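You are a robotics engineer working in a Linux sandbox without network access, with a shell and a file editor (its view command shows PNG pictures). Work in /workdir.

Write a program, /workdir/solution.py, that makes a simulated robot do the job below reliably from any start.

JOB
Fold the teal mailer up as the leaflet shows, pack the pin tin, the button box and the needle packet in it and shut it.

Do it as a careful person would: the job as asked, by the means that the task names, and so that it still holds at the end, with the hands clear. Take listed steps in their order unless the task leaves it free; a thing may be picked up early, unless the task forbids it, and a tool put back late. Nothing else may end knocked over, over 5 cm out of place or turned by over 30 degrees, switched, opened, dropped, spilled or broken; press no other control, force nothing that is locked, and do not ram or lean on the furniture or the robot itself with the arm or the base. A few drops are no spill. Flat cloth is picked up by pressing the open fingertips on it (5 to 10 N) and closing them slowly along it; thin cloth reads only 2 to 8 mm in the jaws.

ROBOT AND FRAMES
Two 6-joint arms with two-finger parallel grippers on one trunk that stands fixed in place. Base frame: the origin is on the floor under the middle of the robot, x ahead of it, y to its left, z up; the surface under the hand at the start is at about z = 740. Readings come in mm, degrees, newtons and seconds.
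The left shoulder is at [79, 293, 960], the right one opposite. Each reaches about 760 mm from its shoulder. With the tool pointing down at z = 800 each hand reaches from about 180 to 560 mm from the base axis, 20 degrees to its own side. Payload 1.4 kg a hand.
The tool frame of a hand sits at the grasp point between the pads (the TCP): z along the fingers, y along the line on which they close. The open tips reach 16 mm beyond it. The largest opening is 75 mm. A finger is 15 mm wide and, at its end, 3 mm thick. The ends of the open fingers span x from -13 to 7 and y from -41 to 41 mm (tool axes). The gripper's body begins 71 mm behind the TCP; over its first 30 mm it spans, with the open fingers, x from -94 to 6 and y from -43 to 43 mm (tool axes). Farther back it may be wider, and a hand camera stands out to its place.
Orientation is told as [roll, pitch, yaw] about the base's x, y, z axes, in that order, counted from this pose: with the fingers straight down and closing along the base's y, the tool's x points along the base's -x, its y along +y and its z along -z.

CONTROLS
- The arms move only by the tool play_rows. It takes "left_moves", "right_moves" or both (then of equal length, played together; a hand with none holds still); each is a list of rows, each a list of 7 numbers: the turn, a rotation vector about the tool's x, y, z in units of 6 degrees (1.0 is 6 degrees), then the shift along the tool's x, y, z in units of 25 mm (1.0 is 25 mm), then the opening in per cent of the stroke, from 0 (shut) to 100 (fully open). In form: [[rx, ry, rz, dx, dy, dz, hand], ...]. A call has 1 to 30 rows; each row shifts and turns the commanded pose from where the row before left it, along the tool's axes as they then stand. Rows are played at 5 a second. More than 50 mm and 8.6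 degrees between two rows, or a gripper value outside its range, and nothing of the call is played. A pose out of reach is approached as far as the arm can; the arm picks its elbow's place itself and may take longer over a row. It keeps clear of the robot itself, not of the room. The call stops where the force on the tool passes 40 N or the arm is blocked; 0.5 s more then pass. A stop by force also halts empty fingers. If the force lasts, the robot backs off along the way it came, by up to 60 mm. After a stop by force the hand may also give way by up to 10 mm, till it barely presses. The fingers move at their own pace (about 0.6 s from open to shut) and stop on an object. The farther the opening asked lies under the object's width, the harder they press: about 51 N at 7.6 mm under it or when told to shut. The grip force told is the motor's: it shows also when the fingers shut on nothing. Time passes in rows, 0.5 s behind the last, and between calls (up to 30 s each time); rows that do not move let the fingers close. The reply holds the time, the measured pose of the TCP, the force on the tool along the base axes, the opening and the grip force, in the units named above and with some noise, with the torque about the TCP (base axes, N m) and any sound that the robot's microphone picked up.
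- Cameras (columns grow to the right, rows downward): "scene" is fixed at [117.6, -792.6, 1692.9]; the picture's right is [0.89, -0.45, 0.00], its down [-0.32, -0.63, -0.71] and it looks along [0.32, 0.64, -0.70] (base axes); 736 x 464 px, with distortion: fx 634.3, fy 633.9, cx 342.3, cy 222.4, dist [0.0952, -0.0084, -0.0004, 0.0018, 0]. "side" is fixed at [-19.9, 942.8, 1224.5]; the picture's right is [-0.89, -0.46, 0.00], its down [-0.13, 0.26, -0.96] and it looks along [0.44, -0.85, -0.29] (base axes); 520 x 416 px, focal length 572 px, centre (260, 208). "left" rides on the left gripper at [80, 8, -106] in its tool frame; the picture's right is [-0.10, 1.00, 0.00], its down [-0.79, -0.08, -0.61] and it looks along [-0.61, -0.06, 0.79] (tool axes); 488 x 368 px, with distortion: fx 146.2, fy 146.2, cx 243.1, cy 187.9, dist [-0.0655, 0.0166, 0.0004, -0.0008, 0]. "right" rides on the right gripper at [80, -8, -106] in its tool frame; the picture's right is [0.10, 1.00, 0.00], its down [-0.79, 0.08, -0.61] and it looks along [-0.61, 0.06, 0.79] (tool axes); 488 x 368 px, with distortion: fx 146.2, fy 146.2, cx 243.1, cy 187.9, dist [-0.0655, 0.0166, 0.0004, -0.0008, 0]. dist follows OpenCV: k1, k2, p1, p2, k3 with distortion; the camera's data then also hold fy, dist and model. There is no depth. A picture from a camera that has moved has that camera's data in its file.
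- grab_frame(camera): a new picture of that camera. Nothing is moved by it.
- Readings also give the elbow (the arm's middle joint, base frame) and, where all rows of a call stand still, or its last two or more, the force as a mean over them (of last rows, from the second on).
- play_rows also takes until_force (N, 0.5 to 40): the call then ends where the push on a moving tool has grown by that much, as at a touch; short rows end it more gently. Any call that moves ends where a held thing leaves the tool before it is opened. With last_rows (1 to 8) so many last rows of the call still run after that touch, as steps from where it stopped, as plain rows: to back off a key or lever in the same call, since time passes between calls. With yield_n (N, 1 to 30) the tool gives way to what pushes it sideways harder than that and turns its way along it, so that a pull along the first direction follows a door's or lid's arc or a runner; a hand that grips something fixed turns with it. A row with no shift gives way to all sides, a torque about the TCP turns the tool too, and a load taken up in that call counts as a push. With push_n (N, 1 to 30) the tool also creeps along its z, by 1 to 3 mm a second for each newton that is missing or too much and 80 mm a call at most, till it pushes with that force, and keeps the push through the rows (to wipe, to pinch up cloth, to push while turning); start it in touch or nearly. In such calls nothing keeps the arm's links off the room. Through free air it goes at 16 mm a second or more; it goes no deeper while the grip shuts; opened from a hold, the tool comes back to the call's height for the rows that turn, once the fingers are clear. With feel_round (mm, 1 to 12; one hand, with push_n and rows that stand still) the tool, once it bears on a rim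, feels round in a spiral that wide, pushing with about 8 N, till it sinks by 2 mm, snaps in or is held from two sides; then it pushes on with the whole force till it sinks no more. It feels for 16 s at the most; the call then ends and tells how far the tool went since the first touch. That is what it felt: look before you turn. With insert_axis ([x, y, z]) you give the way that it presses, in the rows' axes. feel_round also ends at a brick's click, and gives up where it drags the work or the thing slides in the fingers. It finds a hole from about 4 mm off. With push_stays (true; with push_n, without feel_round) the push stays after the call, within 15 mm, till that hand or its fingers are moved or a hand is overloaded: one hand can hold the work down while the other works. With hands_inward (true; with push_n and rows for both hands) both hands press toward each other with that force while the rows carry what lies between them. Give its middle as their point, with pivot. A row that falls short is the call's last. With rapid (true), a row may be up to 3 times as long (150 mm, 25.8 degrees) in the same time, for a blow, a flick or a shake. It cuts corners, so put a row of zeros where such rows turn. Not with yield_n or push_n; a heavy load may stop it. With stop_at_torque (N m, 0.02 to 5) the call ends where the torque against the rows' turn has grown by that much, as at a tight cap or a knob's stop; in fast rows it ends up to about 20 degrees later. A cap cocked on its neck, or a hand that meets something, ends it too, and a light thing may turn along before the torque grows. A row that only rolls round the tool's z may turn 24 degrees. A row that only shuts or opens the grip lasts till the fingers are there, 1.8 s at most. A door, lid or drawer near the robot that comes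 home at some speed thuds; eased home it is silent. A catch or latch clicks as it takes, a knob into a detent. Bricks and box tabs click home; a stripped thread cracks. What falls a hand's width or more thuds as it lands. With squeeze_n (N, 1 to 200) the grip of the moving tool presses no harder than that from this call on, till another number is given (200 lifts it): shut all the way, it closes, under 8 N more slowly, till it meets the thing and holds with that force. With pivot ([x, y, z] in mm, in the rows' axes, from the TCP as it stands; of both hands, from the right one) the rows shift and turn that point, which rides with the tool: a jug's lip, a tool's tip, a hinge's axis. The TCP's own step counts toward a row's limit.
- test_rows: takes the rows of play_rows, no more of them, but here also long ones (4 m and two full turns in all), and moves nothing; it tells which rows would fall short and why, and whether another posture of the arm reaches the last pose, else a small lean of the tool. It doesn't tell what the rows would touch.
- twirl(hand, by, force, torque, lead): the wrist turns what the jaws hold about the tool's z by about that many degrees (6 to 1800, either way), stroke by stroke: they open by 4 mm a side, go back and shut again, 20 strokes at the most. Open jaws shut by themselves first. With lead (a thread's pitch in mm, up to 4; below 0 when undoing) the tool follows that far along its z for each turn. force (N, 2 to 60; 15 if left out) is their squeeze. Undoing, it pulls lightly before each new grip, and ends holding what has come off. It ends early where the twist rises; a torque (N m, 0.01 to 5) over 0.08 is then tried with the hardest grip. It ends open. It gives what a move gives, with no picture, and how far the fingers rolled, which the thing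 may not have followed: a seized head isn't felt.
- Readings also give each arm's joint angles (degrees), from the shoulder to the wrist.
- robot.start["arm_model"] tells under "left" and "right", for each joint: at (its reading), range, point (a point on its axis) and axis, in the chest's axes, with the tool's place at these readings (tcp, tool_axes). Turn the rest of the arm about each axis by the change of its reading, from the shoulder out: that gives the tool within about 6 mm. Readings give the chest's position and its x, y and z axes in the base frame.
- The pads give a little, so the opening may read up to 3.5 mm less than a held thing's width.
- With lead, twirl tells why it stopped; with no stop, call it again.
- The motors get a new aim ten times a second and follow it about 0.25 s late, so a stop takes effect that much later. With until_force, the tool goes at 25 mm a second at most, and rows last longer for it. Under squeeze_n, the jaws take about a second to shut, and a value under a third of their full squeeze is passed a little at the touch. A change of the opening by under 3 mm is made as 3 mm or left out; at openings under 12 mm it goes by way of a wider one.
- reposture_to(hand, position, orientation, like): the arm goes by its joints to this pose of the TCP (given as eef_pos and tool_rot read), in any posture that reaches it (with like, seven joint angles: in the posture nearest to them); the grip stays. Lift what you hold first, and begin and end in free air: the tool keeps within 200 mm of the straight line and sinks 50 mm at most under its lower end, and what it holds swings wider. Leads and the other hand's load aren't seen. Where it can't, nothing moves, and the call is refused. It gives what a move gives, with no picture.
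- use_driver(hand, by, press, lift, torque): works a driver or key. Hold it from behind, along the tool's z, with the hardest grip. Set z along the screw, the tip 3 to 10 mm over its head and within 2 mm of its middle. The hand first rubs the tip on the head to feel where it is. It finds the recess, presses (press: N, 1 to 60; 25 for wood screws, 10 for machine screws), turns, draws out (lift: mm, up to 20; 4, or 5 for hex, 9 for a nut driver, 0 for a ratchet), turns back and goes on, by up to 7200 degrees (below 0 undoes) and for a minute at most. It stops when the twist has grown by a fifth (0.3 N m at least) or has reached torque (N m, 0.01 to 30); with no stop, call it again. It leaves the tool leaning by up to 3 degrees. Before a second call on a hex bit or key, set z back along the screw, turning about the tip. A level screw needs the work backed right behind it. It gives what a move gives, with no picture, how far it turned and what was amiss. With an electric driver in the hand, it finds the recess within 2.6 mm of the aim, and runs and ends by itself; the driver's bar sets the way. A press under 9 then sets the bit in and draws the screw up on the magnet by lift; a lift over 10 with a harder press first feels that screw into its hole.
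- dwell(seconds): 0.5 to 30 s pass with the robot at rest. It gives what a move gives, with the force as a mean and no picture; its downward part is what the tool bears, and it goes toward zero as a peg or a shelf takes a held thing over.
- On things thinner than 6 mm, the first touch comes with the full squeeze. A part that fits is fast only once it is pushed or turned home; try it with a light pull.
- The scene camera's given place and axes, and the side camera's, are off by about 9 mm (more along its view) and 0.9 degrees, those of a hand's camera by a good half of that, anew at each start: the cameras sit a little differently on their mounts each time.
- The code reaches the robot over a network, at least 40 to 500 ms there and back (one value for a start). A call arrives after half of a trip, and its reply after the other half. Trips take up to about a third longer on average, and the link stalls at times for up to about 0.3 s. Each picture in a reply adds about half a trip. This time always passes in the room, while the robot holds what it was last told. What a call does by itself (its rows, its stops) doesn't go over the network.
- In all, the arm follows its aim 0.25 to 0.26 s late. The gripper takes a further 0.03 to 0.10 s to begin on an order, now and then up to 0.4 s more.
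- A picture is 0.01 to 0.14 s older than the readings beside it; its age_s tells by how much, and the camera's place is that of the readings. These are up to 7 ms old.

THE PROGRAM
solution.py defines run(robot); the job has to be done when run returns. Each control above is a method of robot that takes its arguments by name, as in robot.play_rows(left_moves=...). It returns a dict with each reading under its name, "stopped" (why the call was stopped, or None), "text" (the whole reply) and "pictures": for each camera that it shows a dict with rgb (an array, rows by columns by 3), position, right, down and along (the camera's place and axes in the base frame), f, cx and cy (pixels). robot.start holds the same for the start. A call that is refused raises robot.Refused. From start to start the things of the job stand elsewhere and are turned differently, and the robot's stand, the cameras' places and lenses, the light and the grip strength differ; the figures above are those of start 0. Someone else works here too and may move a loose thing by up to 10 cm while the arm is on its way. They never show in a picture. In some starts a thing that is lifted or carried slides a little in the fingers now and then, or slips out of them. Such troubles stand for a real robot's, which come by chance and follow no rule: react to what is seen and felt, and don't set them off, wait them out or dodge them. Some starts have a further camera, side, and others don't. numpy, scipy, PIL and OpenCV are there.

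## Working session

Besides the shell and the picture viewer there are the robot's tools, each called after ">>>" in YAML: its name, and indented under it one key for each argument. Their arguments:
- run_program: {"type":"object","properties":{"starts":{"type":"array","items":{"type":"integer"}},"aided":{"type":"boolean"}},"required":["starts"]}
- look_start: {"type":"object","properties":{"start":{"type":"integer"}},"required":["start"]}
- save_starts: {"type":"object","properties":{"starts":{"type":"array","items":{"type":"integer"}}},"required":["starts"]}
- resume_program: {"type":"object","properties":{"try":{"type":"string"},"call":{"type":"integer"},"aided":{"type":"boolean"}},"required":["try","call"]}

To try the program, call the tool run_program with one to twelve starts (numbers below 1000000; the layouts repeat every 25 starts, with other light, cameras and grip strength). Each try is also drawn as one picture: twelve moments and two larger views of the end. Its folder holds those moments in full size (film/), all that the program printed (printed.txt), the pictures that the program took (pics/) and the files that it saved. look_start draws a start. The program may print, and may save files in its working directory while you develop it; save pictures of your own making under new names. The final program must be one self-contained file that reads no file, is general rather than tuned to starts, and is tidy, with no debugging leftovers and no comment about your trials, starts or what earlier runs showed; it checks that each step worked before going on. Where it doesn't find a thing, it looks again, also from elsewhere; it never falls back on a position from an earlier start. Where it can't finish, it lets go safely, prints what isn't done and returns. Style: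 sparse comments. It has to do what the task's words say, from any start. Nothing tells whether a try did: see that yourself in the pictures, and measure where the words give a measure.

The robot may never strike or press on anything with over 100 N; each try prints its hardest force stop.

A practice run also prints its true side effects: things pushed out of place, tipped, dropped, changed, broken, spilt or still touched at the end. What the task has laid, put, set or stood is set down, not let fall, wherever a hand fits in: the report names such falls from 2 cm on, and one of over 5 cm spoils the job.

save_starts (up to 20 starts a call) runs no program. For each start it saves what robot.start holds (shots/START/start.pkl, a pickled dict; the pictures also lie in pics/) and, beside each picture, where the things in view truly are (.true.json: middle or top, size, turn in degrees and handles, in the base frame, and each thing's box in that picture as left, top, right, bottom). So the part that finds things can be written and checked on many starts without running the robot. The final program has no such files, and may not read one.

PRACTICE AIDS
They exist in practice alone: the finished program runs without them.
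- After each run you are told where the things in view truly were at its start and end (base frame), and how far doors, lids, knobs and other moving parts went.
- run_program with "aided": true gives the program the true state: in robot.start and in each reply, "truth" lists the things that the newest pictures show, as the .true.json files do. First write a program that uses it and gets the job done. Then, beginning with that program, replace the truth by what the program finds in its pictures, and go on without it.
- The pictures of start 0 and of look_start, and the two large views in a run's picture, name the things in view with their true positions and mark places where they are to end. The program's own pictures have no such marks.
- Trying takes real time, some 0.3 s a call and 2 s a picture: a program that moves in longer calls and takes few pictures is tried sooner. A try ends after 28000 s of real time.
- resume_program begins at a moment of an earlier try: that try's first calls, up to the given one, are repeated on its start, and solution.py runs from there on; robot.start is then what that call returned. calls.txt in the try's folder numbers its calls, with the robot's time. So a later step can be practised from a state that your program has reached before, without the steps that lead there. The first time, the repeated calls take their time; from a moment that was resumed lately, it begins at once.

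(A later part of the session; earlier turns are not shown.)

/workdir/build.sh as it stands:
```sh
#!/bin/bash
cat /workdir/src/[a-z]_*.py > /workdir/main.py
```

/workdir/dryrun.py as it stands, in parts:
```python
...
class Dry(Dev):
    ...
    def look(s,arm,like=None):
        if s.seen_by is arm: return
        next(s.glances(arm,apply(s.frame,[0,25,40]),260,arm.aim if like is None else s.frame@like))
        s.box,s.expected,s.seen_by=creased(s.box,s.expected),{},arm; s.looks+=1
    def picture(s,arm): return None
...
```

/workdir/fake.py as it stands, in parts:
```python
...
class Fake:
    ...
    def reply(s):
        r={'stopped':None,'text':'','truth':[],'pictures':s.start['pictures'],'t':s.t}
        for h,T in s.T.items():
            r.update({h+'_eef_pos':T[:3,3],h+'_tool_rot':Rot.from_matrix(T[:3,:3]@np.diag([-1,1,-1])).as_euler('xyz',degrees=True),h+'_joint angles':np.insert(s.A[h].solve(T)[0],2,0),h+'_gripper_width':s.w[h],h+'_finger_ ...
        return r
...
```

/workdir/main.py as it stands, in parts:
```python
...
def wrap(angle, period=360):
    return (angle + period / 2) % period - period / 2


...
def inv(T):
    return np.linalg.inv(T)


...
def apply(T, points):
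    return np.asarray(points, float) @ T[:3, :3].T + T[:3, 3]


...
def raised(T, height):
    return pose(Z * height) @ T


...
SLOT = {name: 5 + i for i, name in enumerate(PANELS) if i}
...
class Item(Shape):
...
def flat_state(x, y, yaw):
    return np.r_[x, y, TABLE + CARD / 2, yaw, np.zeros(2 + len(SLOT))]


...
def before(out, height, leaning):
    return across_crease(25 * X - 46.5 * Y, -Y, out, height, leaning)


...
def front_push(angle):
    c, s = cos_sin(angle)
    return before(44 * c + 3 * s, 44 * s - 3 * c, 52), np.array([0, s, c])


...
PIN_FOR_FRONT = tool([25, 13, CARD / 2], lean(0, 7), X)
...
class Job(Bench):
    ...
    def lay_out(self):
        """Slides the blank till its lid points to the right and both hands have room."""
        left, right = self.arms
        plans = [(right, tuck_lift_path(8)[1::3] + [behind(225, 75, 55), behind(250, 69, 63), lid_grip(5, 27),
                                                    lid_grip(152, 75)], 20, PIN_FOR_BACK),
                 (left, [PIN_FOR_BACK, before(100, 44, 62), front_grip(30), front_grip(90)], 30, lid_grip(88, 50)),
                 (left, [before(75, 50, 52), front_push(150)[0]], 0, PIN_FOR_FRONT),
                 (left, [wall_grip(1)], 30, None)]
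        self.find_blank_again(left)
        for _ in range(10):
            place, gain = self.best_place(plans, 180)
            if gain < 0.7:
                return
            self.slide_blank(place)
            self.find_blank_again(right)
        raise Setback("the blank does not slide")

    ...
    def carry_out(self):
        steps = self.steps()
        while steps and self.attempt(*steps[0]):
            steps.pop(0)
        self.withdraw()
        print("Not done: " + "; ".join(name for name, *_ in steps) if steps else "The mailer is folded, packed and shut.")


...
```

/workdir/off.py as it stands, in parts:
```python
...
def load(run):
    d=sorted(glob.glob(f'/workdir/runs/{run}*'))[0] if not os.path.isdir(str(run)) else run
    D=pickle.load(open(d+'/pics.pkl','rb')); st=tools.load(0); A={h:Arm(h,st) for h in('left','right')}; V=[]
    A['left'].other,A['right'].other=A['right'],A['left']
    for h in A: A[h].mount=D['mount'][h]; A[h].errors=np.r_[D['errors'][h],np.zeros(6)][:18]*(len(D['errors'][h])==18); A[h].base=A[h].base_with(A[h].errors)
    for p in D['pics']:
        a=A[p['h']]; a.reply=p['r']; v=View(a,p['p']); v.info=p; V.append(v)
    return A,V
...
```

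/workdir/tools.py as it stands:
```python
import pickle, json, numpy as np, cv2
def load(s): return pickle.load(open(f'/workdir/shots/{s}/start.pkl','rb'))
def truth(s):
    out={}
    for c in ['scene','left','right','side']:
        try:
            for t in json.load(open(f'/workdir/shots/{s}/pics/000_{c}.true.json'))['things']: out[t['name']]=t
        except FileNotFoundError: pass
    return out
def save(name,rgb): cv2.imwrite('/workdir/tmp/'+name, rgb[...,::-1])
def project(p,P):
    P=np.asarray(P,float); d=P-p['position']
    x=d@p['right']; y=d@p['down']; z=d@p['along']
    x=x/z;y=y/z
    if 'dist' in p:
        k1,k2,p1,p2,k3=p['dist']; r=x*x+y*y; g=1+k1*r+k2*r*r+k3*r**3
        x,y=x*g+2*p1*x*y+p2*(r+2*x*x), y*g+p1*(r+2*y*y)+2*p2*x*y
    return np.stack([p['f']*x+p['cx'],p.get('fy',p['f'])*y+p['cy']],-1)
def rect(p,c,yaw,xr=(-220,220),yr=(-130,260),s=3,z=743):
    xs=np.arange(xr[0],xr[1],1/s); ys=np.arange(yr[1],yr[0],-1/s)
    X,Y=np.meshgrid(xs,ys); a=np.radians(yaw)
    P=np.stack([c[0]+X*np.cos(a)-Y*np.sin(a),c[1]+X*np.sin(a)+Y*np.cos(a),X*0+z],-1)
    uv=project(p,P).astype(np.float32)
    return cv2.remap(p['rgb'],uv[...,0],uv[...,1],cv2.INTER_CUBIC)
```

```bash
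cd /workdir && (python3 dryrun.py 1 3 5 8 > tmp/d1.txt 2>&1 &  python3 dryrun.py 14 19 21 > tmp/d2.txt 2>&1; wait); cat tmp/d1.txt tmp/d2.txt | grep -E "==|=-|Error|Trace|total|blank at|Setback|put .*->.*" | cut -c1-170 | sed 's/  */ /g'
```

```text
== start 1
 put pin tin 381,148,152 -> 375,188,180
 put button box 474,115,-102 -> 480,188,180
 put needle packet 554,-29,133 -> 555,188,90
 blank at 335,-116,-119
 blank at 380,6,173
fold the back wall 73s cpu 2 looks4 l:table=-0 r:reel=10
 put pin tin 375,188,180 -> 404,-49,92
 put button box 480,188,180 -> 402,10,92
 put needle packet 555,188,90 -> 365,-22,92
total 873.8000000000357
== start 3
 put button box 616,132,97 -> 425,138,0
 put needle packet 578,-14,-1 -> 590,138,0
 blank at 472,-202,-96
 blank at 459,-89,194
 blank at 472,-42,173
lay the blank out 55s cpu 10 looks0 l:table=1 r:table=-1
fold the back wall 75s cpu 2 looks4 l:table=-6 l:joint=5 r:reel=8
fold the front wall 77s cpu 4 looks2 r:table=-0 l:things=2 l:joint=8
fold the left front ear 44s cpu 2 looks2 l:things=-0
 put pin tin 504,121,51 -> 444,-97,95
 put button box 425,138,0 -> 439,-38,-85
 put needle packet 590,138,0 -> 404,-71,-85
total 904.0000000000409
== start 5
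 put pin tin 296,61,-51 -> 465,138,0
 put button box 286,-37,-134 -> 285,138,90
 blank at 399,-184,-25
 blank at 342,-130,265
 blank at 380,-67,195
 blank at 386,-37,173
fold the back wall 75s cpu 2 looks4 r~reel=6 r~things=5 l:table=-2 r:reel=1
 put pin tin 465,138,0 -> 407,-94,-87
 put button box 285,138,90 -> 404,-35,93
 put needle packet 382,109,174 -> 367,-67,93
total 907.0000000000402
== start 8
 put pin tin 471,161,65 -> 515,288,180
 put needle packet 710,260,23 -> 605,240,0
 blank at 470,-118,152
 blank at 433,89,181
fold the back wall 73s cpu 3 looks4 l:table=-0 r:reel=4
fold the front wall 75s cpu 2 looks2 r:table=-5 r:joint=-66 l:things=6 r~things=1 r~joint=-14
 put pin tin 515,288,180 -> 454,41,94
 put button box 434,274,-117 -> 440,288,180
 put button box 440,288,180 -> 450,100,94
 put needle packet 605,240,0 -> 414,67,-86
fold the tuck 44s cpu 3 looks2 l~joint=-5 l:other=6 l:joint=-12
total 887.0000000000383
== start 14
 put pin tin 672,245,175 -> 600,238,180
 put button box 467,155,175 -> 465,238,180
 put needle packet 606,157,-99 -> 390,238,0
 blank at 503,-92,42
 blank at 491,-30,112
 blank at 464,30,182
fold the back wall 74s cpu 2 looks4 l:table=-3 r:reel=4
fold the front wall 80s cpu 3 looks2 r:table=-3 r:joint=-37 r~things=5 r~joint=-14
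 put pin tin 600,238,180 -> 436,-9,95
 put button box 465,238,180 -> 431,49,95
 put needle packet 390,238,0 -> 396,16,-85
total 901.4000000000387
== start 19
 put pin tin 434,97,75 -> 430,138,180
 put button box 483,-28,54 -> 505,138,0
 put needle packet 566,94,17 -> 580,138,0
 blank at 406,-288,-95
 blank at 432,-111,195
 blank at 438,-44,170
lay the blank out 51s cpu 9 looks0 l:table=-7 r:table=8
fold the back wall 76s cpu 2 looks4 l:table=-5 r:reel=8
 put pin tin 430,138,180 -> 349,-86,94
 put button box 505,138,0 -> 346,-27,-86
 put needle packet 580,138,0 -> 310,-59,-86
total 888.4000000000389
== start 21
 put pin tin 339,127,3 -> 345,188,0
 put button box 434,53,-173 -> 495,188,90
 put needle packet 441,133,-112 -> 420,188,180
 blank at 273,-124,-98
 blank at 332,-25,192
 blank at 338,6,171
fold the right front ear 53s cpu 2 looks2 l~plat=2 l:plat=-10
 put pin tin 345,188,0 -> 375,-54,-86
 put button box 495,188,90 -> 370,5,94
 put needle packet 420,188,180 -> 335,-28,94
total 908.8000000000405
```

```bash
cd /workdir && python3 - <<'EOF'
import re
p='src/h_job.py'; s=open(p).read()
s=s.replace("""                 (left, [before(75, 50, 52), front_push(150)[0]], 0, PIN_FOR_FRONT),
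""","""                 (left, [before(75, 50, 52), front_push(150)[0]], 0, PIN_FOR_FRONT),
                 (right, [PIN_FOR_FRONT, raised(PIN_FOR_FRONT, 110)], 0, front_push(90)[0]),
""")
open(p,'w').write(s)
EOF
cat > dev.py <<'EOF'
import sys,pickle,time,copy,traceback,glob,os; sys.path.insert(0,'/workdir')
import main
from main import *
np.set_printoptions(precision=1,suppress=True,linewidth=220)
LOG=open('log.txt','w')
def log(*a): print(*a,file=LOG,flush=True)
main.print=lambda *a:log('!!',*a)
def f0(v): return ','.join(f'{x:.0f}' for x in v)
TNAME={'front wall':'front','back wall':'back','lid':'lid','tuck flap':'tuck'}
for n,s in(('left',-1),('right',1)):
    for a,b in(('front ear','front ear'),('back ear','back ear'),('outer wall','outer wall'),('wall top','wall top'),('inner wall','inner wall'),('lid wing','wing')): TNAME[f'{n} {a}']=(b,s)
def short(k): return k if isinstance(k,str) else k[0][0]+k[0].split()[-1][:3]+'-+'[k[1]>0]
class Spy:
    def __init__(s,robot,g): s.robot=robot; s.g=g
    def __getattr__(s,k):
        f=getattr(s.robot,k)
        if k in('play_rows','dwell'): s.g.calls+=1
        return f
    def grab_frame(s,**k):
        s.g.calls+=1; r=s.robot.grab_frame(**k); s.g.spy({'t':s.g.t,**r}); return r
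class Dev(Job):
    def __init__(s,robot):
        s.calls=0; s.truth=flat_state(0,0,0); s.titems={}; s.pics=[]; s.tilt=0; s.age=np.zeros(22); s.aided='truth' in robot.start; s.fmax=0
        super().__init__(Spy(robot,s)); s.note(robot.start)
    def note(s,r):
        s.spy(r)
        if r.get('stopped') or 'out of reach' in r['text']: log('   STOP',s.calls,[l[:260] for l in r['text'].split('\n') if 'reach' in l or 'stop' in l or 'short' in l],'qL',f0(np.delete(r['left_joint angles'],2)),'qR',f0(np.delete(r['right_joint angles'],2)))
        for l in r['text'].split('\n'):
            if 'heard' in l: log('   ',s.calls,l[:80])
        s.fmax=max(s.fmax,*[np.linalg.norm(r[h+'_contact_force']) for h in('left','right')])
        return super().note(r)
    def spy(s,r):
        for t in r.get('truth',[]):
            if t['name']=='teal mailer': s.truth[[0,1,3]]=*t['centre'][:2],t['yaw']; s.tilt=t['tilt']; s.age[0]=r['t']
            elif t['name'][12:] in TNAME: k=SLOT[TNAME[t['name'][12:]]]; s.truth[k]=t['now']; s.age[k]=r['t']
            elif 'teal' not in t['name']: s.titems[t['name']]=(*t['centre'],t.get('yaw'),t.get('tilt'))
    @property
    def t(s): return s.left.reply['t']
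    def picture(s,arm):
        v=super().picture(arm); r={k:x for k,x in arm.reply.items() if k not in('truth','text','pictures')}
        s.pics.append(dict(h=arm.name,r=r,p=v.lens,errors=arm.errors.copy(),truth=s.truth.copy(),age=s.t-s.age,items=dict(s.titems),box=None if s.box is None else s.box.copy(),expected=dict(s.expected),call=s.calls)); return v
    def place(s):
        e=wrap(s.box-s.truth)[[0,1,3]]
        return f0(s.box[[0,1,3]])+(' err %.1f,%.1f,%.1f'%tuple(e) if s.aided else '')
    def look(s,arm,like=None):
        if s.seen_by is arm: return
        n=len(s.pics); old=s.box.copy(); exp=dict(s.expected)
        try: super().look(arm,like)
        finally:
            out=[]
            for k,i in SLOT.items():
                fresh=s.aided and s.t-s.age[i]<1
                if k in exp or abs(s.box[i]-old[i])>5 or (fresh and abs(s.box[i]-s.truth[i])>6): out.append(f'{short(k)} {s.box[i]:.0f}'+(f'/{s.truth[i]:.0f}' if fresh else ''))
            log(f'  look {arm.name[0]} #{n}'+'+'*(len(s.pics)-n-1),s.place(),f'mv {np.hypot(*(s.box-old)[:2]):.0f}',*out)
    def find_blank_again(s,arm): super().find_blank_again(arm); log('  blank',s.place())
    def carry(s,arm,place): log('  carry',arm.name[0],f0(place)); super().carry(arm,place)
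    def push(s,*a): lag=super().push(*a); log(f'  push lag {lag:.1f}'); return lag
    def check_grip(s,arm):
        if not 1<arm.width<4.5: log('  width',arm.width)
        super().check_grip(arm)
    def titem(s,item):
        t=[v for k,v in s.titems.items() if item.name in k]
        return t[0] if t else None
    def ierr(s,item):
        t=s.titem(item)
        if item.state is None: return 'none'
        return f0(item.state[[0,1,3]])+(' err %.1f,%.1f,%.0f z%.0f tilt%.0f'%(item.state[0]-t[0],item.state[1]-t[1],wrap(item.state[3]-t[3],180),t[2],t[4] or 0) if t else '')
    def pick(s,item,grip):
        try: super().pick(item,grip)
        finally: log('  pick',item.name[:3],s.ierr(item),'w',s.left.width)
    def locate(s,item):
        try: super().locate(item)
        finally: log('  locate',item.name[:3],s.ierr(item),'in box',f0(apply(inv(s.frame),item.state[:3])) if item.state is not None else '')
    def survey(s):
        super().survey(); log('  survey',s.place(),'table',f0([s.near,np.median(s.far),s.left_end,s.right_end]),*[s.ierr(i) for i in s.items],sep=' | ')
    def dump(s):
        pickle.dump(dict(pics=s.pics,mount={a.name:a.mount for a in s.arms},errors={a.name:a.errors for a in s.arms}),open('pics.pkl','wb'))
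    def attempt(s,name,step,*args):
        s.save(); log(f'[{s.index}] {name} t={s.t:.0f} call={s.calls} F{s.fmax:.0f}'); s.fmax=0; s.index+=1
        if s.index>s.until: raise KeyboardInterrupt
        return super().attempt(name,step,*args)
    def withdraw(s):
        s.fails+=1
        if s.fails>s.patience: raise KeyboardInterrupt
        super().withdraw()
    def save(s):
        d={k:v for k,v in s.__dict__.items() if k not in('robot','pics','until','patience','fails')}
        if s.index>5: d['sightings']=[]
        if s.index>0:
            keep=[a.reply for a in s.arms]
            for a in s.arms: a.reply={k:x for k,x in a.reply.items() if k!='pictures'}
            ev=[(v,v.evidence,v.rgb,v.yellowness) for v,*_ in s.sightings]
            for v,*_ in ev: v.evidence=v.rgb=v.yellowness=None
            pickle.dump(d,open(f'state{s.index:02d}.pkl','wb'))
            for v,a,b,c in ev: v.evidence,v.rgb,v.yellowness=a,b,c
            for a,r in zip(s.arms,keep): a.reply=r
    def steps(s): return super().steps()[s.index:]
def dev_run(robot,resume=None,until=99,patience=99,cls=None):
    cls=cls or Dev
    if resume:
        g=cls.__new__(cls); d=glob.glob(f'/workdir/runs/{resume[0]}*')[0]
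        g.__dict__.update(pickle.load(open(f'{d}/state{resume[1]:02d}.pkl','rb'))); g.robot=Spy(robot,g); g.pics=[]; g.aided=g.aided
    else: g=cls(robot); g.index=0
    g.until,g.patience,g.fails=until,patience,0
    try: g.carry_out()
    except KeyboardInterrupt: log('cut at',g.t,g.calls)
    except Exception: log(traceback.format_exc())
    g.dump()
EOF
cat > solution.py <<'EOF'
import sys; sys.path.insert(0,'/workdir')
from dev import *
def run(robot): dev_run(robot,patience=1)
EOF
./build.sh; sed -i 's/        s.box,s.expected,s.seen_by=creased/        s.box,s.expected,s.seen_by=creased/' dryrun.py; python3 dryrun.py 8 | grep -E "==|=-|Error|Trace|total|blank at|Setback" | cut -c1-170 | sed 's/  */ /g'
```

```text
== start 8Traceback (most recent call last):
  File "/workdir/dryrun.py", line 47, in <module>
    for n in map(int,sys.argv[1:]): go(n)
                                    ~~^^^
  File "/workdir/dryrun.py", line 41, in go
    for name,step,*args in g.steps():
                           ~~~~~~~^^
  File "/workdir/dev.py", line 97, in steps
    def steps(s): return super().steps()[s.index:]
                                         ^^^^^^^
AttributeError: 'Dry' object has no attribute 'index'
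```

```bash
cd /workdir && sed -i 's/g.n=n;/g.n=n; g.index=0;/' dryrun.py && python3 dryrun.py 8 | grep -E "==|=-|Error|Trace|total|blank at|Setback" | cut -c1-170 | sed 's/  */ /g'
```

```text
== start 8
 blank at 470,-118,152
 blank at 416,74,189
lay the blank out 28s cpu 10 looks0 l:table=-3
fold the front wall 79s cpu 3 looks2 r:table=-3 r:joint=4 l:things=7 r~things=4
fold the tuck 45s cpu 2 looks2 l~joint=-1 l:other=6 l:joint=-12
total 884.8000000000379
```

>>> run_program:
  starts: [0]
  aided: true

```text
start 0: the program ran to its end; ended at 79 s after 32 calls; force stops 0; side effects: none; picture: runs/059_start0/film.png
truly, at the start (base frame, mm): teal mailer middle [440.0, -161.0, 741.0], turned -28.0 degrees; pin tin middle [525.0, 182.0, 748.0], turned -11.0 degrees; teal mailer inside top [442.0, -157.0, 743.0], turned -28.0 degrees; button box middle [343.0, 78.0, 748.0], turned -169.0 degrees; needle packet middle [424.0, 98.0, 748.0], turned 112.0 degrees; teal mailer left front ear middle [322.0, -181.0, 741.0], turned to -0.0 degrees (shut 90.0, open 0.0); teal mailer left outer wall middle [346.0, -111.0, 741.0], turned to -0.0 degrees (shut 90.0, open 0.0); teal mailer front wall middle [406.0, -226.0, 741.0], turned to 0.0 degrees (shut 90.0, open 0.0); teal mailer left wall top middle [319.0, -97.0, 741.0], turned to -0.0 degrees (shut 90.0, open 0.0); teal mailer left inner wall middle [292.0, -83.0, 741.0], turned to -0.0 degrees (shut 90.0, open 0.0); teal mailer left back ear middle [390.0, -52.0, 741.0], turned to 0.0 degrees (shut 90.0, open 0.0); teal mailer back wall middle [474.0, -95.0, 741.0], turned to -0.0 degrees (shut 90.0, open 0.0); teal mailer right front ear middle [491.0, -269.0, 741.0], turned to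 -0.0 degrees (shut 90.0, open 0.0); teal mailer left lid wing middle [431.0, 9.0, 741.0], turned to 0.0 degrees (shut 90.0, open 0.0); teal mailer right outer wall middle [534.0, -210.0, 741.0], turned to -0.0 degrees (shut 90.0, open 0.0); teal mailer right back ear middle [558.0, -140.0, 741.0], turned to 0.0 degrees (shut 90.0, open 0.0)
truly, at the end (base frame, mm): teal mailer middle [440.0, -161.0, 741.0], turned -28.0 degrees; pin tin middle [525.0, 182.0, 748.0], turned -11.0 degrees; teal mailer inside top [442.0, -157.0, 743.0], turned -28.0 degrees; button box middle [343.0, 78.0, 748.0], turned -169.0 degrees; needle packet middle [424.0, 98.0, 748.0], turned 112.0 degrees; ribbon reel middle [404.0, -495.0, 778.0], turned 0.0 degrees; ribbon reel middle [458.0, -495.0, 778.0], turned 0.0 degrees; ribbon reel middle [512.0, -495.0, 778.0], turned 0.0 degrees; teal mailer left lid wing middle [431.0, 9.0, 741.0], turned to 0.0 degrees (shut 90.0, open 0.0); reel holder middle [512.0, -495.0, 747.0], turned 0.0 degrees; reel rod middle [450.0, -672.0, 764.0], turned -180.0 degrees; guide bar middle [386.0, -675.0, 764.0], turned -180.0 degrees; teal mailer left back ear middle [390.0, -52.0, 741.0], turned to 0.0 degrees (shut 90.0, open 0.0); ribbon reel middle [566.0, -495.0, 778.0], turned 0.0 degrees; rod knob middle [418.0, -675.0, 759.0], turned -180.0 degrees; rod holder middle [417.0, -675.0, 752.0], turned -90.0 degrees
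truly, parts that move: teal mailer left front ear turns from 90 (shut) to 0 (open) degrees: -0 at the start, -0 to -0 on the way, -0 at the end; teal mailer left outer wall turns from 90 (shut) to 0 (open) degrees: -0 at the start, -0 to -0 on the way, -0 at the end; teal mailer front wall turns from 90 (shut) to 0 (open) degrees: 0 at the start, 0 to 0 on the way, 0 at the end; teal mailer left wall top turns from 90 (shut) to 0 (open) degrees: -0 at the start, -0 to -0 on the way, -0 at the end; teal mailer left inner wall turns from 90 (shut) to 0 (open) degrees: -0 at the start, -0 to -0 on the way, -0 at the end; teal mailer left back ear turns from 90 (shut) to 0 (open) degrees: 0 at the start, 0 to 0 on the way, 0 at the end; teal mailer back wall turns from 90 (shut) to 0 (open) degrees: -0 at the start, -0 to -0 on the way, -0 at the end; teal mailer right front ear turns from 90 (shut) to 0 (open) degrees: -0 at the start, -0 to -0 on the way, -0 at the end
```

```bash
cd /workdir && ./lg 1
```

```text
== 059_start0 32 79.2 s grab
[0] find the mailer t=0 call=0 F1
Traceback (most recent call last):
 File "/workdir/dev.py", line 105, in dev_run
 try: g.carry_out()
 ~~~~~~~~~~~^^
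 File "/workdir/main.py", line 1629, in carry_out
 while steps and self.attempt(*steps[0]):
 ~~~~~~~~~~~~^^^^^^^^^^^
 File "/workdir/dev.py", line 81, in attempt
 return super().attempt(name,step,*args)
 ~~~~~~~~~~~~~~~^^^^^^^^^^^^^^^^^
 File "/workdir/main.py", line 1620, in attempt
 step(*arguments)
 ~~~~^^^^^^^^^^^^
 File "/workdir/dev.py", line 75, in survey
 super().survey(); log(' survey',s.place(),'table',f0([s.near,np.median(s.far),s.left_end,s.right_end]),*[s.ierr(i) for i in s.items],sep=' | ')
 ~~~^^^^^^^^^^^^^^^^^^^^^^^^^^^^^^^^^^^^^^^^^^^^^^^^^^^^^^^^^^^^^^^^^^^^^^^^^^^^^^^^^^^^^^^^^^^^^^^^^^^^^^^^^^^^^^^^^^^^^^^^^^^
TypeError: log() got an unexpected keyword argument 'sep'
```

```bash
cd /workdir && sed -i "s/^def log(\*a): print(\*a,file=LOG,flush=True)/def log(*a,**k): print(*a,file=LOG,flush=True,**k)/" dev.py && cat > tmp/t20.py <<'EOF'
import sys,os; sys.path.insert(0,'/workdir'); os.chdir('/workdir/tmp')
from off import *
A,V=load('059')
g=Dev.__new__(Dev); g.titems=V[-1].info['items']; g.truth=V[-1].info['truth']; g.box=g.truth+.1; g.aided=True
it=Item("pin tin","red",56,34,(0,0)); it.state=np.array([525,182,748,-11,0,0.]); print(g.ierr(it),g.place()); log('a','b',sep='|')
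EOF
python3 tmp/t20.py
```

```text
525,182,-11 err 0.0,0.0,0 z748 tilt0 440,-161,-28 err 0.1,0.1,0.1
```

>>> run_program:
  starts: [0]
  aided: true

```text
start 0: the program ran to its end; ended at 466 s after 174 calls; force stops 0; side effects: parcel lid is still touched; parcel flap is still touched; parcel front is still touched; picture: runs/060_start0/film.png
truly, at the start (base frame, mm): teal mailer middle [440.0, -161.0, 741.0], turned -28.0 degrees; pin tin middle [525.0, 182.0, 748.0], turned -11.0 degrees; teal mailer inside top [442.0, -157.0, 743.0], turned -28.0 degrees; button box middle [343.0, 78.0, 748.0], turned -169.0 degrees; needle packet middle [424.0, 98.0, 748.0], turned 112.0 degrees; teal mailer left front ear middle [322.0, -181.0, 741.0], turned to -0.0 degrees (shut 90.0, open 0.0); teal mailer left outer wall middle [346.0, -111.0, 741.0], turned to -0.0 degrees (shut 90.0, open 0.0); teal mailer front wall middle [406.0, -226.0, 741.0], turned to 0.0 degrees (shut 90.0, open 0.0); teal mailer left wall top middle [319.0, -97.0, 741.0], turned to -0.0 degrees (shut 90.0, open 0.0); teal mailer left inner wall middle [292.0, -83.0, 741.0], turned to -0.0 degrees (shut 90.0, open 0.0); teal mailer left back ear middle [390.0, -52.0, 741.0], turned to 0.0 degrees (shut 90.0, open 0.0); teal mailer back wall middle [474.0, -95.0, 741.0], turned to -0.0 degrees (shut 90.0, open 0.0); teal mailer right front ear middle [491.0, -269.0, 741.0], turned to -0.0 degrees (shut 90.0, open 0.0); teal mailer left lid wing middle [431.0, 9.0, 741.0], turned to 0.0 degrees (shut 90.0, open 0.0); teal mailer right outer wall middle [534.0, -210.0, 741.0], turned to -0.0 degrees (shut 90.0, open 0.0); teal mailer right back ear middle [558.0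, -140.0, 741.0], turned to 0.0 degrees (shut 90.0, open 0.0)
truly, at the end (base frame, mm): teal mailer middle [453.0, 49.0, 773.0], turned 172.0 degrees; pin tin middle [525.0, 182.0, 748.0], turned -11.0 degrees; teal mailer inside top [453.0, 44.0, 773.0], turned 172.0 degrees; button box middle [345.0, 195.0, 748.0], turned 180.0 degrees; needle packet middle [416.0, 186.0, 748.0], turned -180.0 degrees; teal mailer tuck flap middle [433.0, -98.0, 877.0], turned to -17.8 degrees (shut 90.0, open 0.0); teal mailer front wall middle [463.0, 119.0, 791.0], turned to 1.0 degrees (shut 90.0, open 0.0); teal mailer lid middle [437.0, -66.0, 817.0], turned to 52.7 degrees (shut 90.0, open 0.0); teal mailer right front ear middle [368.0, 131.0, 790.0], turned to 0.4 degrees (shut 90.0, open 0.0); teal mailer left lid wing middle [523.0, -77.0, 818.0], turned to 0.4 degrees (shut 90.0, open 0.0); teal mailer right lid wing middle [351.0, -54.0, 817.0], turned to 0.2 degrees (shut 90.0, open 0.0); teal mailer right outer wall middle [348.0, 63.0, 772.0], turned to -0.0 degrees (shut 90.0, open 0.0); teal mailer back wall middle [443.0, -23.0, 769.0], turned to 29.0 degrees (shut 90.0, open 0.0); teal mailer left front ear middle [556.0, 105.0, 792.0], turned to 0.3 degrees (shut 90.0, open 0.0); teal mailer right wall top middle [317.0, 67.0, 772.0], turned to -0.3 degrees (shut 90.0, open 0.0); teal mailer left outer wall middle [558.0, 34.0, 774.0], turned to 0.3 degrees (shut 90.0, open 0.0)
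truly, parts that move: teal mailer left front ear turns from 90 (shut) to 0 (open) degrees: -0 at the start, -0 to 0.3 on the way, 0.3 at the end; teal mailer left outer wall turns from 90 (shut) to 0 (open) degrees: -0 at the start, -0 to 0.6 on the way, 0.3 at the end; teal mailer front wall turns from 90 (shut) to 0 (open) degrees: 0 at the start, 0 to 1.3 on the way, 1 at the end; teal mailer left wall top turns from 90 (shut) to 0 (open) degrees: -0 at the start, -0.1 to -0 on the way, -0.1 at the end; teal mailer left inner wall turns from 90 (shut) to 0 (open) degrees: -0 at the start, -0 to -0 on the way, 0 at the end; teal mailer left back ear turns from 90 (shut) to 0 (open) degrees: 0 at the start, 0 to 0.5 on the way, 0.4 at the end; teal mailer back wall turns from 90 (shut) to 0 (open) degrees: -0 at the start, -0 to 37.7 on the way, 29 at the end; teal mailer right front ear turns from 90 (shut) to 0 (open) degrees: -0 at the start, -0 to 0.5 on the way, 0.4 at the end
```

```bash
cd /workdir && ./lg 1
```

```text
== 060_start0 174 466.4 s pl
[0] find the mailer t=0 call=0 F1
 survey | 439,-161,332 err -0.9,-0.2,0.4 | table | 298,926,238,-460 | 526,183,-12 err 0.7,0.6,-1 z748 tilt0 | 343,77,11 err -0.1,-0.9,0 z748 tilt0 | 424,97,-67 err -0.1,-0.6,1 z748 tilt0
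[1] put the pin tin aside t=81 call=32 F4
[2] put the button box aside t=81 call=32 F0
 pick but 342,78,11 err -1.3,1.2,0 z748 tilt0 w 32.7
[3] put the needle packet aside t=104 call=41 F2
 pick nee 421,96,-68 err 0.4,-0.1,-1 z748 tilt1 w 25.1
[4] lay the blank out t=122 call=50 F3
 blank 439,-161,332 err -0.9,-0.2,0.5
 blank 436,-108,269 err -0.3,-0.8,0.2
 blank 434,-47,209 err 0.8,-1.9,0.3
 blank 438,-12,185 err -0.1,0.5,0.2
 blank 443,-11,174 err 0.5,-1.8,0.6
[5] fold the back wall t=238 call=96 F15
 look l #21 441,-11,173 err -1.2,-1.5,0.4 mv 2
 look r #22 442,-10,174 err -0.5,-1.0,0.8 mv 1
 look r #23 442,-11,174 err -0.4,-2.4,0.6 mv 1 back -2/0 lid 2/0 tuck -2
 look r #24 442,-11,174 err 1.1,-2.4,0.6 mv 0 back 1/0 lid 1 tuck -2
 look r #25 442,-11,174 err 0.6,-1.3,-0.3 mv 0 back 4/5 lid 13/11 tuck -2
 look l #26++ 442,-11,174 err -4.4,-37.3,0.7 mv 0 back 4/23 lid 13/36 tuck -2/-8 bear+ 1/0 bear- 1/0
!! Could not fold the back wall: the mailer does not look as it should.
 look l #29 444,23,173 err -2.0,-0.9,0.0 mv 34 back 23/24 lid 39/41 tuck -2/-15 bear+ 1/0 bear- -0/0
 look r #30 447,22,173 err 0.7,-2.0,-0.0 mv 3 tuck -5/-15
 look l #31 449,39,173 err -0.5,-2.7,0.5 mv 17 back 37/24 lid 27/44 tuck -5/-20 bear+ -7/0 bear- -0/0
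[6] fold the front wall t=454 call=169 F19
 width 0.0
!! Could not fold the front wall: the fingers do not hold the card.
cut at 466.4 174
```

View /workdir/runs/060_start0/film.png

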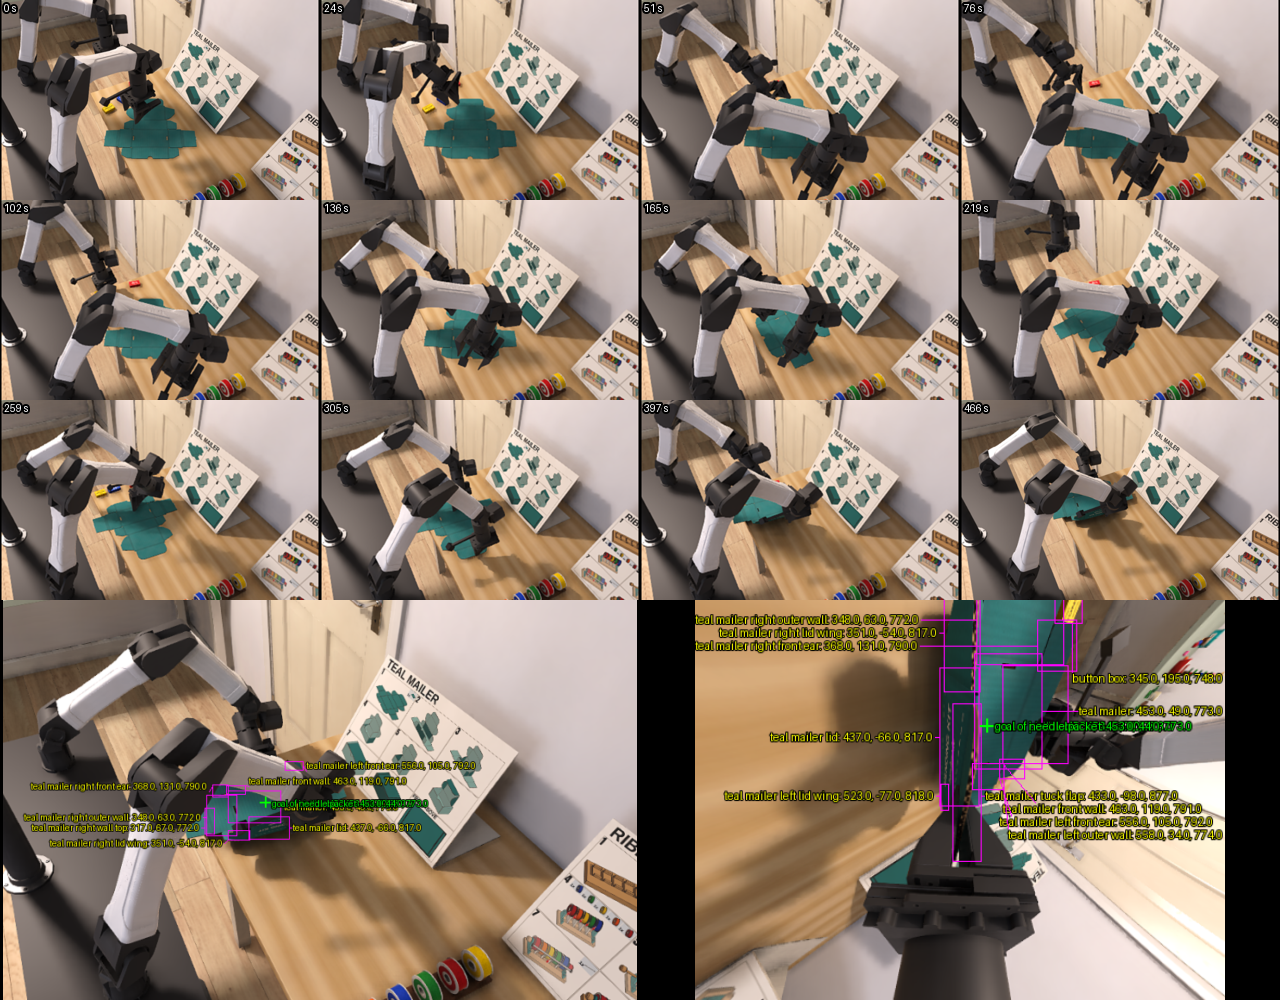

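```bash
cd /workdir && grep -n "def " steps.py | head -40; sed -n '/def hold/,/^def front/p' steps.py | head -90; sed -n 96,140p runs/060_start0/calls.txt | cut -c1-150 | head -8
```

```text
3:def drag(g,to,depth):
7:    def P(t,dz): return {h:wtool(apply(interp(B0,B1,t),L[h])+Z*dz,lean(V[h][0]-12,V[h][1]+(18 if h=='left' else -8)),-X) for h in SG}
12:def hold(g,h,T,w=0,N=14):
16:def release(g,h,z=90):
18:def lift(g,h,key,hinge,n,L,zdir,xdir,angs,pre):
20:    def W(a,r,dz=0):
28:def tipb(g,h): return apply(inv(g.B)@g.true(h),[0,0,16])
29:def chain_end(Ls,angs):
32:    def __init__(s,g,hinge,n,xdir,side=0): s.side=side; s.g=g; s.o=np.array(hinge,float); s.n=np.array(n,float); s.x=xdir
33:    def __call__(s,u,z,ln,at=(7,0,16)):
35:    def uz(s,h): p=tipb(s.g,h)-s.o; return np.array([p@s.n,p[2]])
36:def raise_edge(g,h,W,Ls,path,pre):
45:def on_wall(b,r=44): c,s=cs(b); return r*c+4*s,r*s-4*c
46:def push_wall(g,h,W,arc,b,ln,wait=8):
55:def on_lid(W,b,lam,s=76,dz=0):
57:def grip_lid(g,h,W):
59:    def P(s):
63:def fold_back(g,h,W,b0,lam0,b,lam=60):
72:def home(g,h): g.move(h,wtool([330,230*SG[h],930],D,-X),tag=None)
73:def carry(g,h,to):
78:def drag2(g,to,L,N=12):
80:    def P(t,dz,f=0):
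90:def tuck_lift(g,h,W,pre=8):
99:def back_wall(g,side=10):
109:def push(g,h,legs,f=2,at=(0,0,16),tag='push',tries=4,tol=1):
118:def front_grip(g,x=25):
121:    def P(u,z,ln): return B0@inv(g.B)@V(u,z,ln,A)
122:    def grip(a,dz=-2,r=30): c,s=cs(a); return P(r*c,r*s+dz,90-a)
132:def front_over(g,x=25,b=150):
134:    def face(a,r=44,ln=52):
142:def wall_grip(g,s,x=30,z=30,ln=38,tilt=0):
144:def take_wall(g,h):
147:def carry(g,h,to):
151:def ear(g,h,t,a0,b=155,ln=48):
153:    def P(a,r=30,dz=0):
160:def let_go(g,h):
162:def grip_hold(g,h):
164:def side(g,h,y=-12):
166:    def P(x,z,ln,w,f=1):
168:    def pt(psi,tau,r=33):
def hold(g,h,T,w=0,N=14):
    g.move(h,up(T,70),w,tag=None); g.move(h,up(T,8),tag=None); g.move(h,up(T,-4),step=5,tag='touch')
    g.held=getattr(g,'held',{}); g.held[h]=T if g.dry else g.true(h)
    g.move(h,g.load(h,g.held[h],[0,0,-N],(7,0,16)),step=6,tag='hold')
def release(g,h,z=90):
    g.move(h,g.held[h],step=6,rest=0,tag=None); g.move(h,up(g.held[h],z),tag=None)
def lift(g,h,key,hinge,n,L,zdir,xdir,angs,pre):
    hinge=np.array(hinge,float); n=np.array(n,float)
    def W(a,r,dz=0):
        c,s=cs(a); return g.tool(hinge+n*(r*c+3)+Z*(r*s-1.5+dz),zdir,xdir)
    for k in range(3):
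        g.move(h,W(0,L+5,40),0,tag=None); g.move(h,W(0,L+5,8),0,tag=None); g.move(h,W(0,L+5,-4),0,step=4,tag='land')
        g.move(h,[W(0,L-pre,-3),W(0,L-pre,0)],0,step=3,rest=0,tag='pre')
        g.move(h,[W(a,L-pre) for a in angs],0,step=12,rest=0,tag='arc')
        g.move(h,W(angs[-1],L+20,5),0,step=12,tag='off')
        if g.ang.get(key,9)>5: break
def tipb(g,h): return apply(inv(g.B)@g.true(h),[0,0,16])
def chain_end(Ls,angs):
    a=np.radians(np.cumsum(angs)); return np.array([np.cos(a)@Ls,np.sin(a)@Ls]),a[-1]
class Plane:
    def __init__(s,g,hinge,n,xdir,side=0): s.side=side; s.g=g; s.o=np.array(hinge,float); s.n=np.array(n,float); s.x=xdir
    def __call__(s,u,z,ln,at=(7,0,16)):
        c,sn=cs(ln); return s.g.tool(s.o+s.n*u+Z*z,-Z*c-s.n*sn,s.x,(0,0,0))@pose(rot(Y,-s.side),[0,0,0])@pose(np.eye(3),-np.array(at))
    def uz(s,h): p=tipb(s.g,h)-s.o; return np.array([p@s.n,p[2]])
def raise_edge(g,h,W,Ls,path,pre):
    L=sum(Ls)+3; n=g.B[:3,:3]@W.n
    g.move(h,W(L+6,40,0),0,tag=None); g.move(h,W(L+6,6,0),0,tag=None); g.move(h,W(L+6,-5.5,0),0,step=4,tag='land')
    g.move(h,[g.load(h,W(L,z,0),-n*pre) for z in(-4.5,-1)],0,step=3,rest=0,tag='pre')
    Ts=[]
    for angs,ln in path:
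        (u,z),a=chain_end(Ls,angs); f=pre*np.interp(np.degrees(a),[25,60],[1,.35])
        Ts.append(g.load(h,W(u+3,z-1.5,ln),-f*(n*np.cos(a)+Z*np.sin(a)*.5)))
    g.move(h,Ts,0,step=12,rest=0,tag='arc')
def on_wall(b,r=44): c,s=cs(b); return r*c+4*s,r*s-4*c
def push_wall(g,h,W,arc,b,ln,wait=8):
    g.move(h,[W(*on_wall(a),l) for a,l in arc],0,step=10,tag='push')
    want=np.array(on_wall(b)); aim=want.copy(); c,s=cs(b); n=np.array([-s,c])
    for k in range(4):
        g.move(h,W(*aim,ln),0,step=6,tag='over')
        e=(want-W.uz(h))@n
        if e<1 or g.dry: break
        aim+=n*e
    g.wait(wait)
def on_lid(W,b,lam,s=76,dz=0):
    (u,z),_=chain_end([55,s],[b,lam-b]); return W(u,z+dz,90-lam)
def grip_lid(g,h,W):
    b=5; lam=19
    def P(s):
        (u,z),_=chain_end([55,76],[b,lam-b]); e=max(lam,27); c,sn=cs(e); return W(u+c*s,z+sn*s,90-e)
    g.move(h,P(85),66,tag=None); g.move(h,P(0),step=12,tag='around'); g.move(h,P(0),0,rest=4,tag='grip')
    return b,lam
def fold_back(g,h,W,b0,lam0,b,lam=60):
    g.move(h,[on_lid(W,x,np.interp(x,[b0,70],[max(lam0,27),lam]),dz=-1) for x in np.linspace(b0+10,135,9)],step=10,tag='fold')
    aim=b
    for k in range(4):
        g.move(h,on_lid(W,b,lam,76-(aim-b)*np.radians(55)),step=5,tag='over')
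        c,s=cs(lam); H=W.uz(h)-76*np.array([c,s]); got=180-np.degrees(np.arcsin(H[1]/55)); log('  got',round(got,1),H)
        if b-got<1 or g.dry: break
        aim+=b-got
    g.wait(8)
def home(g,h): g.move(h,wtool([330,230*SG[h],930],D,-X),tag=None)
def carry(g,h,to):
    W=Plane(g,[0,46.5,0],Y,X,28); g.move(h,[on_lid(W,100,60),on_lid(W,110,85)],step=12,tag='upright')
    B0=g.B.copy(); L=inv(B0)@g.aim[h]
    g.move(h,[interp(B0,place(*to),t)@L for t in np.linspace(.1,1,10)],step=12,tag='carry'); g.set(at=to)
    g.move(h,g.aim[h],100,rest=4,tag='open'); g.move(h,g.aim[h]@pose(np.eye(3),[0,0,-85]),tag='up')
def drag2(g,to,L,N=12):
    B0=g.B.copy(); B1=place(*to)
    def P(t,dz,f=0):
        out={}
        for h in SG:
            p=np.array([*L[h],1.5]); v=unit(apply(interp(B0,B1,t+.05),p)-apply(interp(B0,B1,t-.05),p))
            T=wtool(apply(interp(B0,B1,t),p)+Z*dz,lean(-8,12*SG[h]),-X); out[h]=g.load(h,T,f*(-Z*N+v*2.5)) if f else T
        return out
    g.both(P(0,70),{h:0 for h in SG},tag=None); g.both(P(0,8),tag=None); g.both(P(0,-3),step=4,tag='touch')
    Q=[P(t,0,1) for t in np.linspace(0,1,10)]
    g.both({h:[q[h] for q in Q] for h in SG},step=10,tag='drag')
    g.both(P(1,12),step=6,tag=None); g.both(P(1,100),tag='dragged'); g.set(at=to)
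def tuck_lift(g,h,W,pre=8):
    Ls=[55,89.8,48.7]; L=sum(Ls)+3
    g.move(h,W(L+6,40,0),0,tag=None); g.move(h,W(L+6,6,0),0,tag=None); g.move(h,W(L+6,-5.5,0),0,step=4,tag='land')
    g.move(h,[W(L-pre,-4.5,0),W(L-pre,-1.5,0)],0,step=3,rest=0,tag='pre')
    Ts=[]
    for t,l in((8,8),(18,22),(30,35),(45,45),(60,48),(75,48)):
        (u,z),a=chain_end(Ls,np.array([.48,.39,.13])*t); Ts.append(W(u+3-pre*np.cos(a),z-1.5-pre*np.sin(a),l))
    g.move(h,Ts,step=12,rest=0,tag='arc')
    g.move(h,[W(150,125,48),W(195,85,52),W(225,75,55)],step=14,tag='off')
def back_wall(g,side=10):
    g.move('right',g.tool([0,200,110],D,X),0,tag=None)
    hold(g,'left',g.tool([0,-25,1.5],lean(0,-28),X)); g.pic('right')
96 237.7 s grab_frame
97 245.1 s play_rows
98 248.2 s play_rows
99 248.3 s grab_frame
100 250.5 s play_rows
101 251.9 s play_rows
102 253.2 s play_rows
103 254.8 s play_rows
```

```bash
cd /workdir && sed -n '99,131p' steps.py; ls runs/038*; cut -c1-200 runs/038*/log.txt | head -40; sed -n 100,135p runs/060_start0/calls.txt | tr '\n' ';'; ls runs/060_start0 runs/060_start0/film | tr '\n' ' '
```

```text
def back_wall(g,side=10):
    g.move('right',g.tool([0,200,110],D,X),0,tag=None)
    hold(g,'left',g.tool([0,-25,1.5],lean(0,-28),X)); g.pic('right')
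    h='right'; W=Plane(g,[0,46.5,0],Y,X,side)
    tuck_lift(g,h,W)
    if not g.dry and g.ang['lid']<6: raise Abort
    b,lam=grip_lid(g,h,W); fold_back(g,h,W,b,lam,152,75)
    g.move(h,[on_lid(W,x,l) for x,l in((130,70),(110,60),(88,50))],step=10,tag='back'); g.set(back=84,lid=-35)
    release(g,'left',130)
    return W
def push(g,h,legs,f=2,at=(0,0,16),tag='push',tries=4,tol=1):
    for i,leg in enumerate(legs):
        T,n=leg[-1]; c=(apply(g.load(h,T,n,at),at)-apply(T,at))@n
        for k in range(tries if i==len(legs)-1 else 1):
            g.move(h,[g.load(h,T,f*n,at) for T,n in (leg if k==0 else leg[-1:])],step=8,rest=0,tag=f'{tag} f{f:.1f}')
            e=(apply(T,at)-apply(g.true(h),at))@n
            if g.dry: break
            f=np.clip(f+.8*e/c,0,25)
            if e<tol: break
def front_grip(g,x=25):
    B0=g.B.copy(); G=g.aim['right']; piv=np.array([0,46.5,0]); R=rot(X,-14)
    h='left'; V=Plane(g,[x,-46.5,0],-Y,X,0); A=(0,0,16)
    def P(u,z,ln): return B0@inv(g.B)@V(u,z,ln,A)
    def grip(a,dz=-2,r=30): c,s=cs(a); return P(r*c,r*s+dz,90-a)
    if g.r['left_gripper_width']<1 or g.dry:
        g.move(h,P(100,90,62),80,tag=None)
        g.move('right',B0@pose(R,piv-R@piv+Z*36)@inv(B0)@G,step=8,tag='tip')
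        g.move(h,[P(90,44,62),P(28,44,62)],step=12,tag='around'); g.move(h,g.aim[h],0,rest=4,tag='grip')
        g.both({'right':G,h:grip(30,0)},step=8,tag='lower')
    g.move('right',G,66,rest=3,tag='open'); g.move('right',G@pose(np.eye(3),[0,0,-90]),tag='away')
    g.move(h,[grip(a,0) for a in range(40,91,10)],step=12,tag='roll'); g.wait(2)
    g.move(h,[grip(a,0) for a in(70,52)],step=12,tag='unroll'); g.move(h,g.aim[h],35,rest=3,tag='open')
    g.move(h,grip(52,0,85),tag='out'); g.set(front=45)
calls.txt
film
film.png
log.txt
pics
printed.txt
solution.py
state.pkl
state from dir/runs/037_start16/state.pkl
51 touch l -0,-25,-3 d -1,-1,4 F 2,-1,4    381,-68,175,0
52 hold l 2,-46,-20 d -3,18,19 F -0,-0,13    
58 land r -7,249,-4 d 1,-2,2 F 0,-1,3    
60 pre r -7,235,-0 d 1,6,1 F -1,3,-1    
64 arc r -7,143,153 d -0,-1,-0 F -3,2,-0   back=36 lid=29 tuck=6 
68 off r -7,272,76 d 1,-1,0 F 1,-2,-0   back=9 tuck=1 
72 around r -7,174,30 d 3,-3,-0 F -1,0,-1 w49.1/0  lid=8 
74 grip r -7,174,30 d 2,-5,4 F -1,0,2 w2.3/60  back=5 lid=19 tuck=2 
80 fold r -8,28,112 d 1,3,4 F 4,2,6 w2.3/60  front=1 back=126 lid=-48 tuck=-2 380,-68,175,0
82 over r -7,18,100 d 0,3,5 F 0,3,11 w2.3/60  back=141 lid=-64 bearL=-12 
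  got 144.2 [-45.7  32.2]
83 over r -7,16,93 d 0,2,7 F 3,3,15 w2.3/60  back=147 lid=-70 bearL=-27 
  got 150.4 [-48.5  27.2]
84 over r -7,16,92 d 0,1,7 F 2,3,13 w2.3/60  bearR=-36 back=149 lid=-73 bearL=-36 
  got 152.4 [-49.5  25.5]
wait 8 bearR=-47 back=151 lid=-75 bearL=-47
96 back r -7,97,114 d -1,1,-2 F 3,0,-1 w2.2/60  back=85 lid=-34 bearL=-24 380,-69,175,1
105 tip r -7,119,134 d -0,-1,0 F 1,-1,0 w2.3/60  bearR=-24 back=77 lid=-43 380,-73,175,3
108 around l 27,-79,44 d 1,-2,3 F 1,-1,1 w59.9/0   
110 grip l 28,-80,44 d -0,0,6 F 1,-0,2 w2.5/60  front=27 back=78 lid=-42 381,-74,175,1
112 lower r -7,90,114 d -0,1,-1 F 1,1,-2 w2.2/60 l 26,-80,15 d 1,1,7 F -0,-2,3 w2.3/60  front=24 back=94 lid=-40 379,-76,175,3
115 roll l 28,-55,28 d -1,8,11 F -2,0,13 w2.3/60  front=90 lid=-43 381,-80,175,0
wait 3 
121 unroll l 28,-74,24 d -1,5,7 F -3,0,4 w2.3/60  front=55 
123 open l 27,-70,24 d 0,1,3 F -0,0,-0 w26.4/0  front=50 back=92 380,-76,175,1
124 out l 27,-98,72 d -2,-2,-0 F -1,1,-1 w26.4/0  tuck=-1 380,-75,175,2
126 beside l 25,-85,21 d -1,-1,3 F 0,-0,0   back=91 
129 brace r -8,53,118 d 1,-2,3 F 1,1,0 w2.3/59  back=111 lid=-40 380,-64,175,0
132 push l 21,-40,33 d 2,-7,-0 F 2,-6,3   front=88 back=129 lid=-53 tuck=-2 375,-99,175,1
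134 over l 22,-40,21 d 1,-9,0 F 1,-5,2   front=85 back=131 lid=-56 375,-104,175,2
135 over l 22,-37,7 d 2,-11,-1 F 1,-7,5   front=76 back=134 lid=-60 374,-109,175,3
136 over l 22,-36,5 d 2,-11,0 F 2,-8,6    
137 over l 22,-36,4 d 2,-10,-2 F 0,-6,2    374,-110,175,3
wait 8 
150 off l 23,-102,90 d -1,-1,-2 F -0,1,-1   front=50 back=121 lid=-48 378,-80,175,0
153 unbrace r -7,95,114 d 0,1,0 F 2,0,0 w2.3/60  back=87 lid=-39 tuck=-1 377,-85,175,2
154 open r -7,95,114 d 0,0,-0 F 0,1,1 w49.1/0  back=86 377,-85,175,0
156 away r 8,152,182 d 1,-1,-1 F -1,0,-1 w49.1/0   
100 250.5 s play_rows;101 251.9 s play_rows;102 253.2 s play_rows;103 254.8 s play_rows;104 258.8 s play_rows;105 258.9 s grab_frame;106 261.6 s play_rows;107 262.7 s play_rows;108 264.1 s play_rows;109 266.1 s play_rows;110 270.4 s play_rows;111 273.8 s play_rows;112 277.1 s play_rows;113 277.1 s grab_frame;114 280.5 s play_rows;115 281.6 s play_rows;116 283.0 s play_rows;117 285.2 s play_rows;118 289.4 s play_rows;119 292.7 s play_rows;120 296.5 s play_rows;121 296.5 s grab_frame;122 300.2 s play_rows;123 301.4 s play_rows;124 302.8 s play_rows;125 305.2 s play_rows;126 309.1 s play_rows;127 312.5 s play_rows;128 315.6 s play_rows;129 315.7 s grab_frame;130 319.8 s play_rows;131 322.2 s play_rows;132 324.1 s play_rows;133 330.3 s play_rows;134 331.9 s play_rows;135 340.4 s dwell;runs/060_start0: calls.txt film film.png log.txt pics pics.pkl printed.txt solution.py state01.pkl state02.pkl state03.pkl state04.pkl state05.pkl state06.pkl  runs/060_start0/film: 00_0s.png 01_24s.png 02_51s.png 03_76s.png 04_102s.png 05_136s.png 06_165s.png 07_219s.png 08_259s.png 09_305s.png 10_397s.png 11_466s.png 
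```

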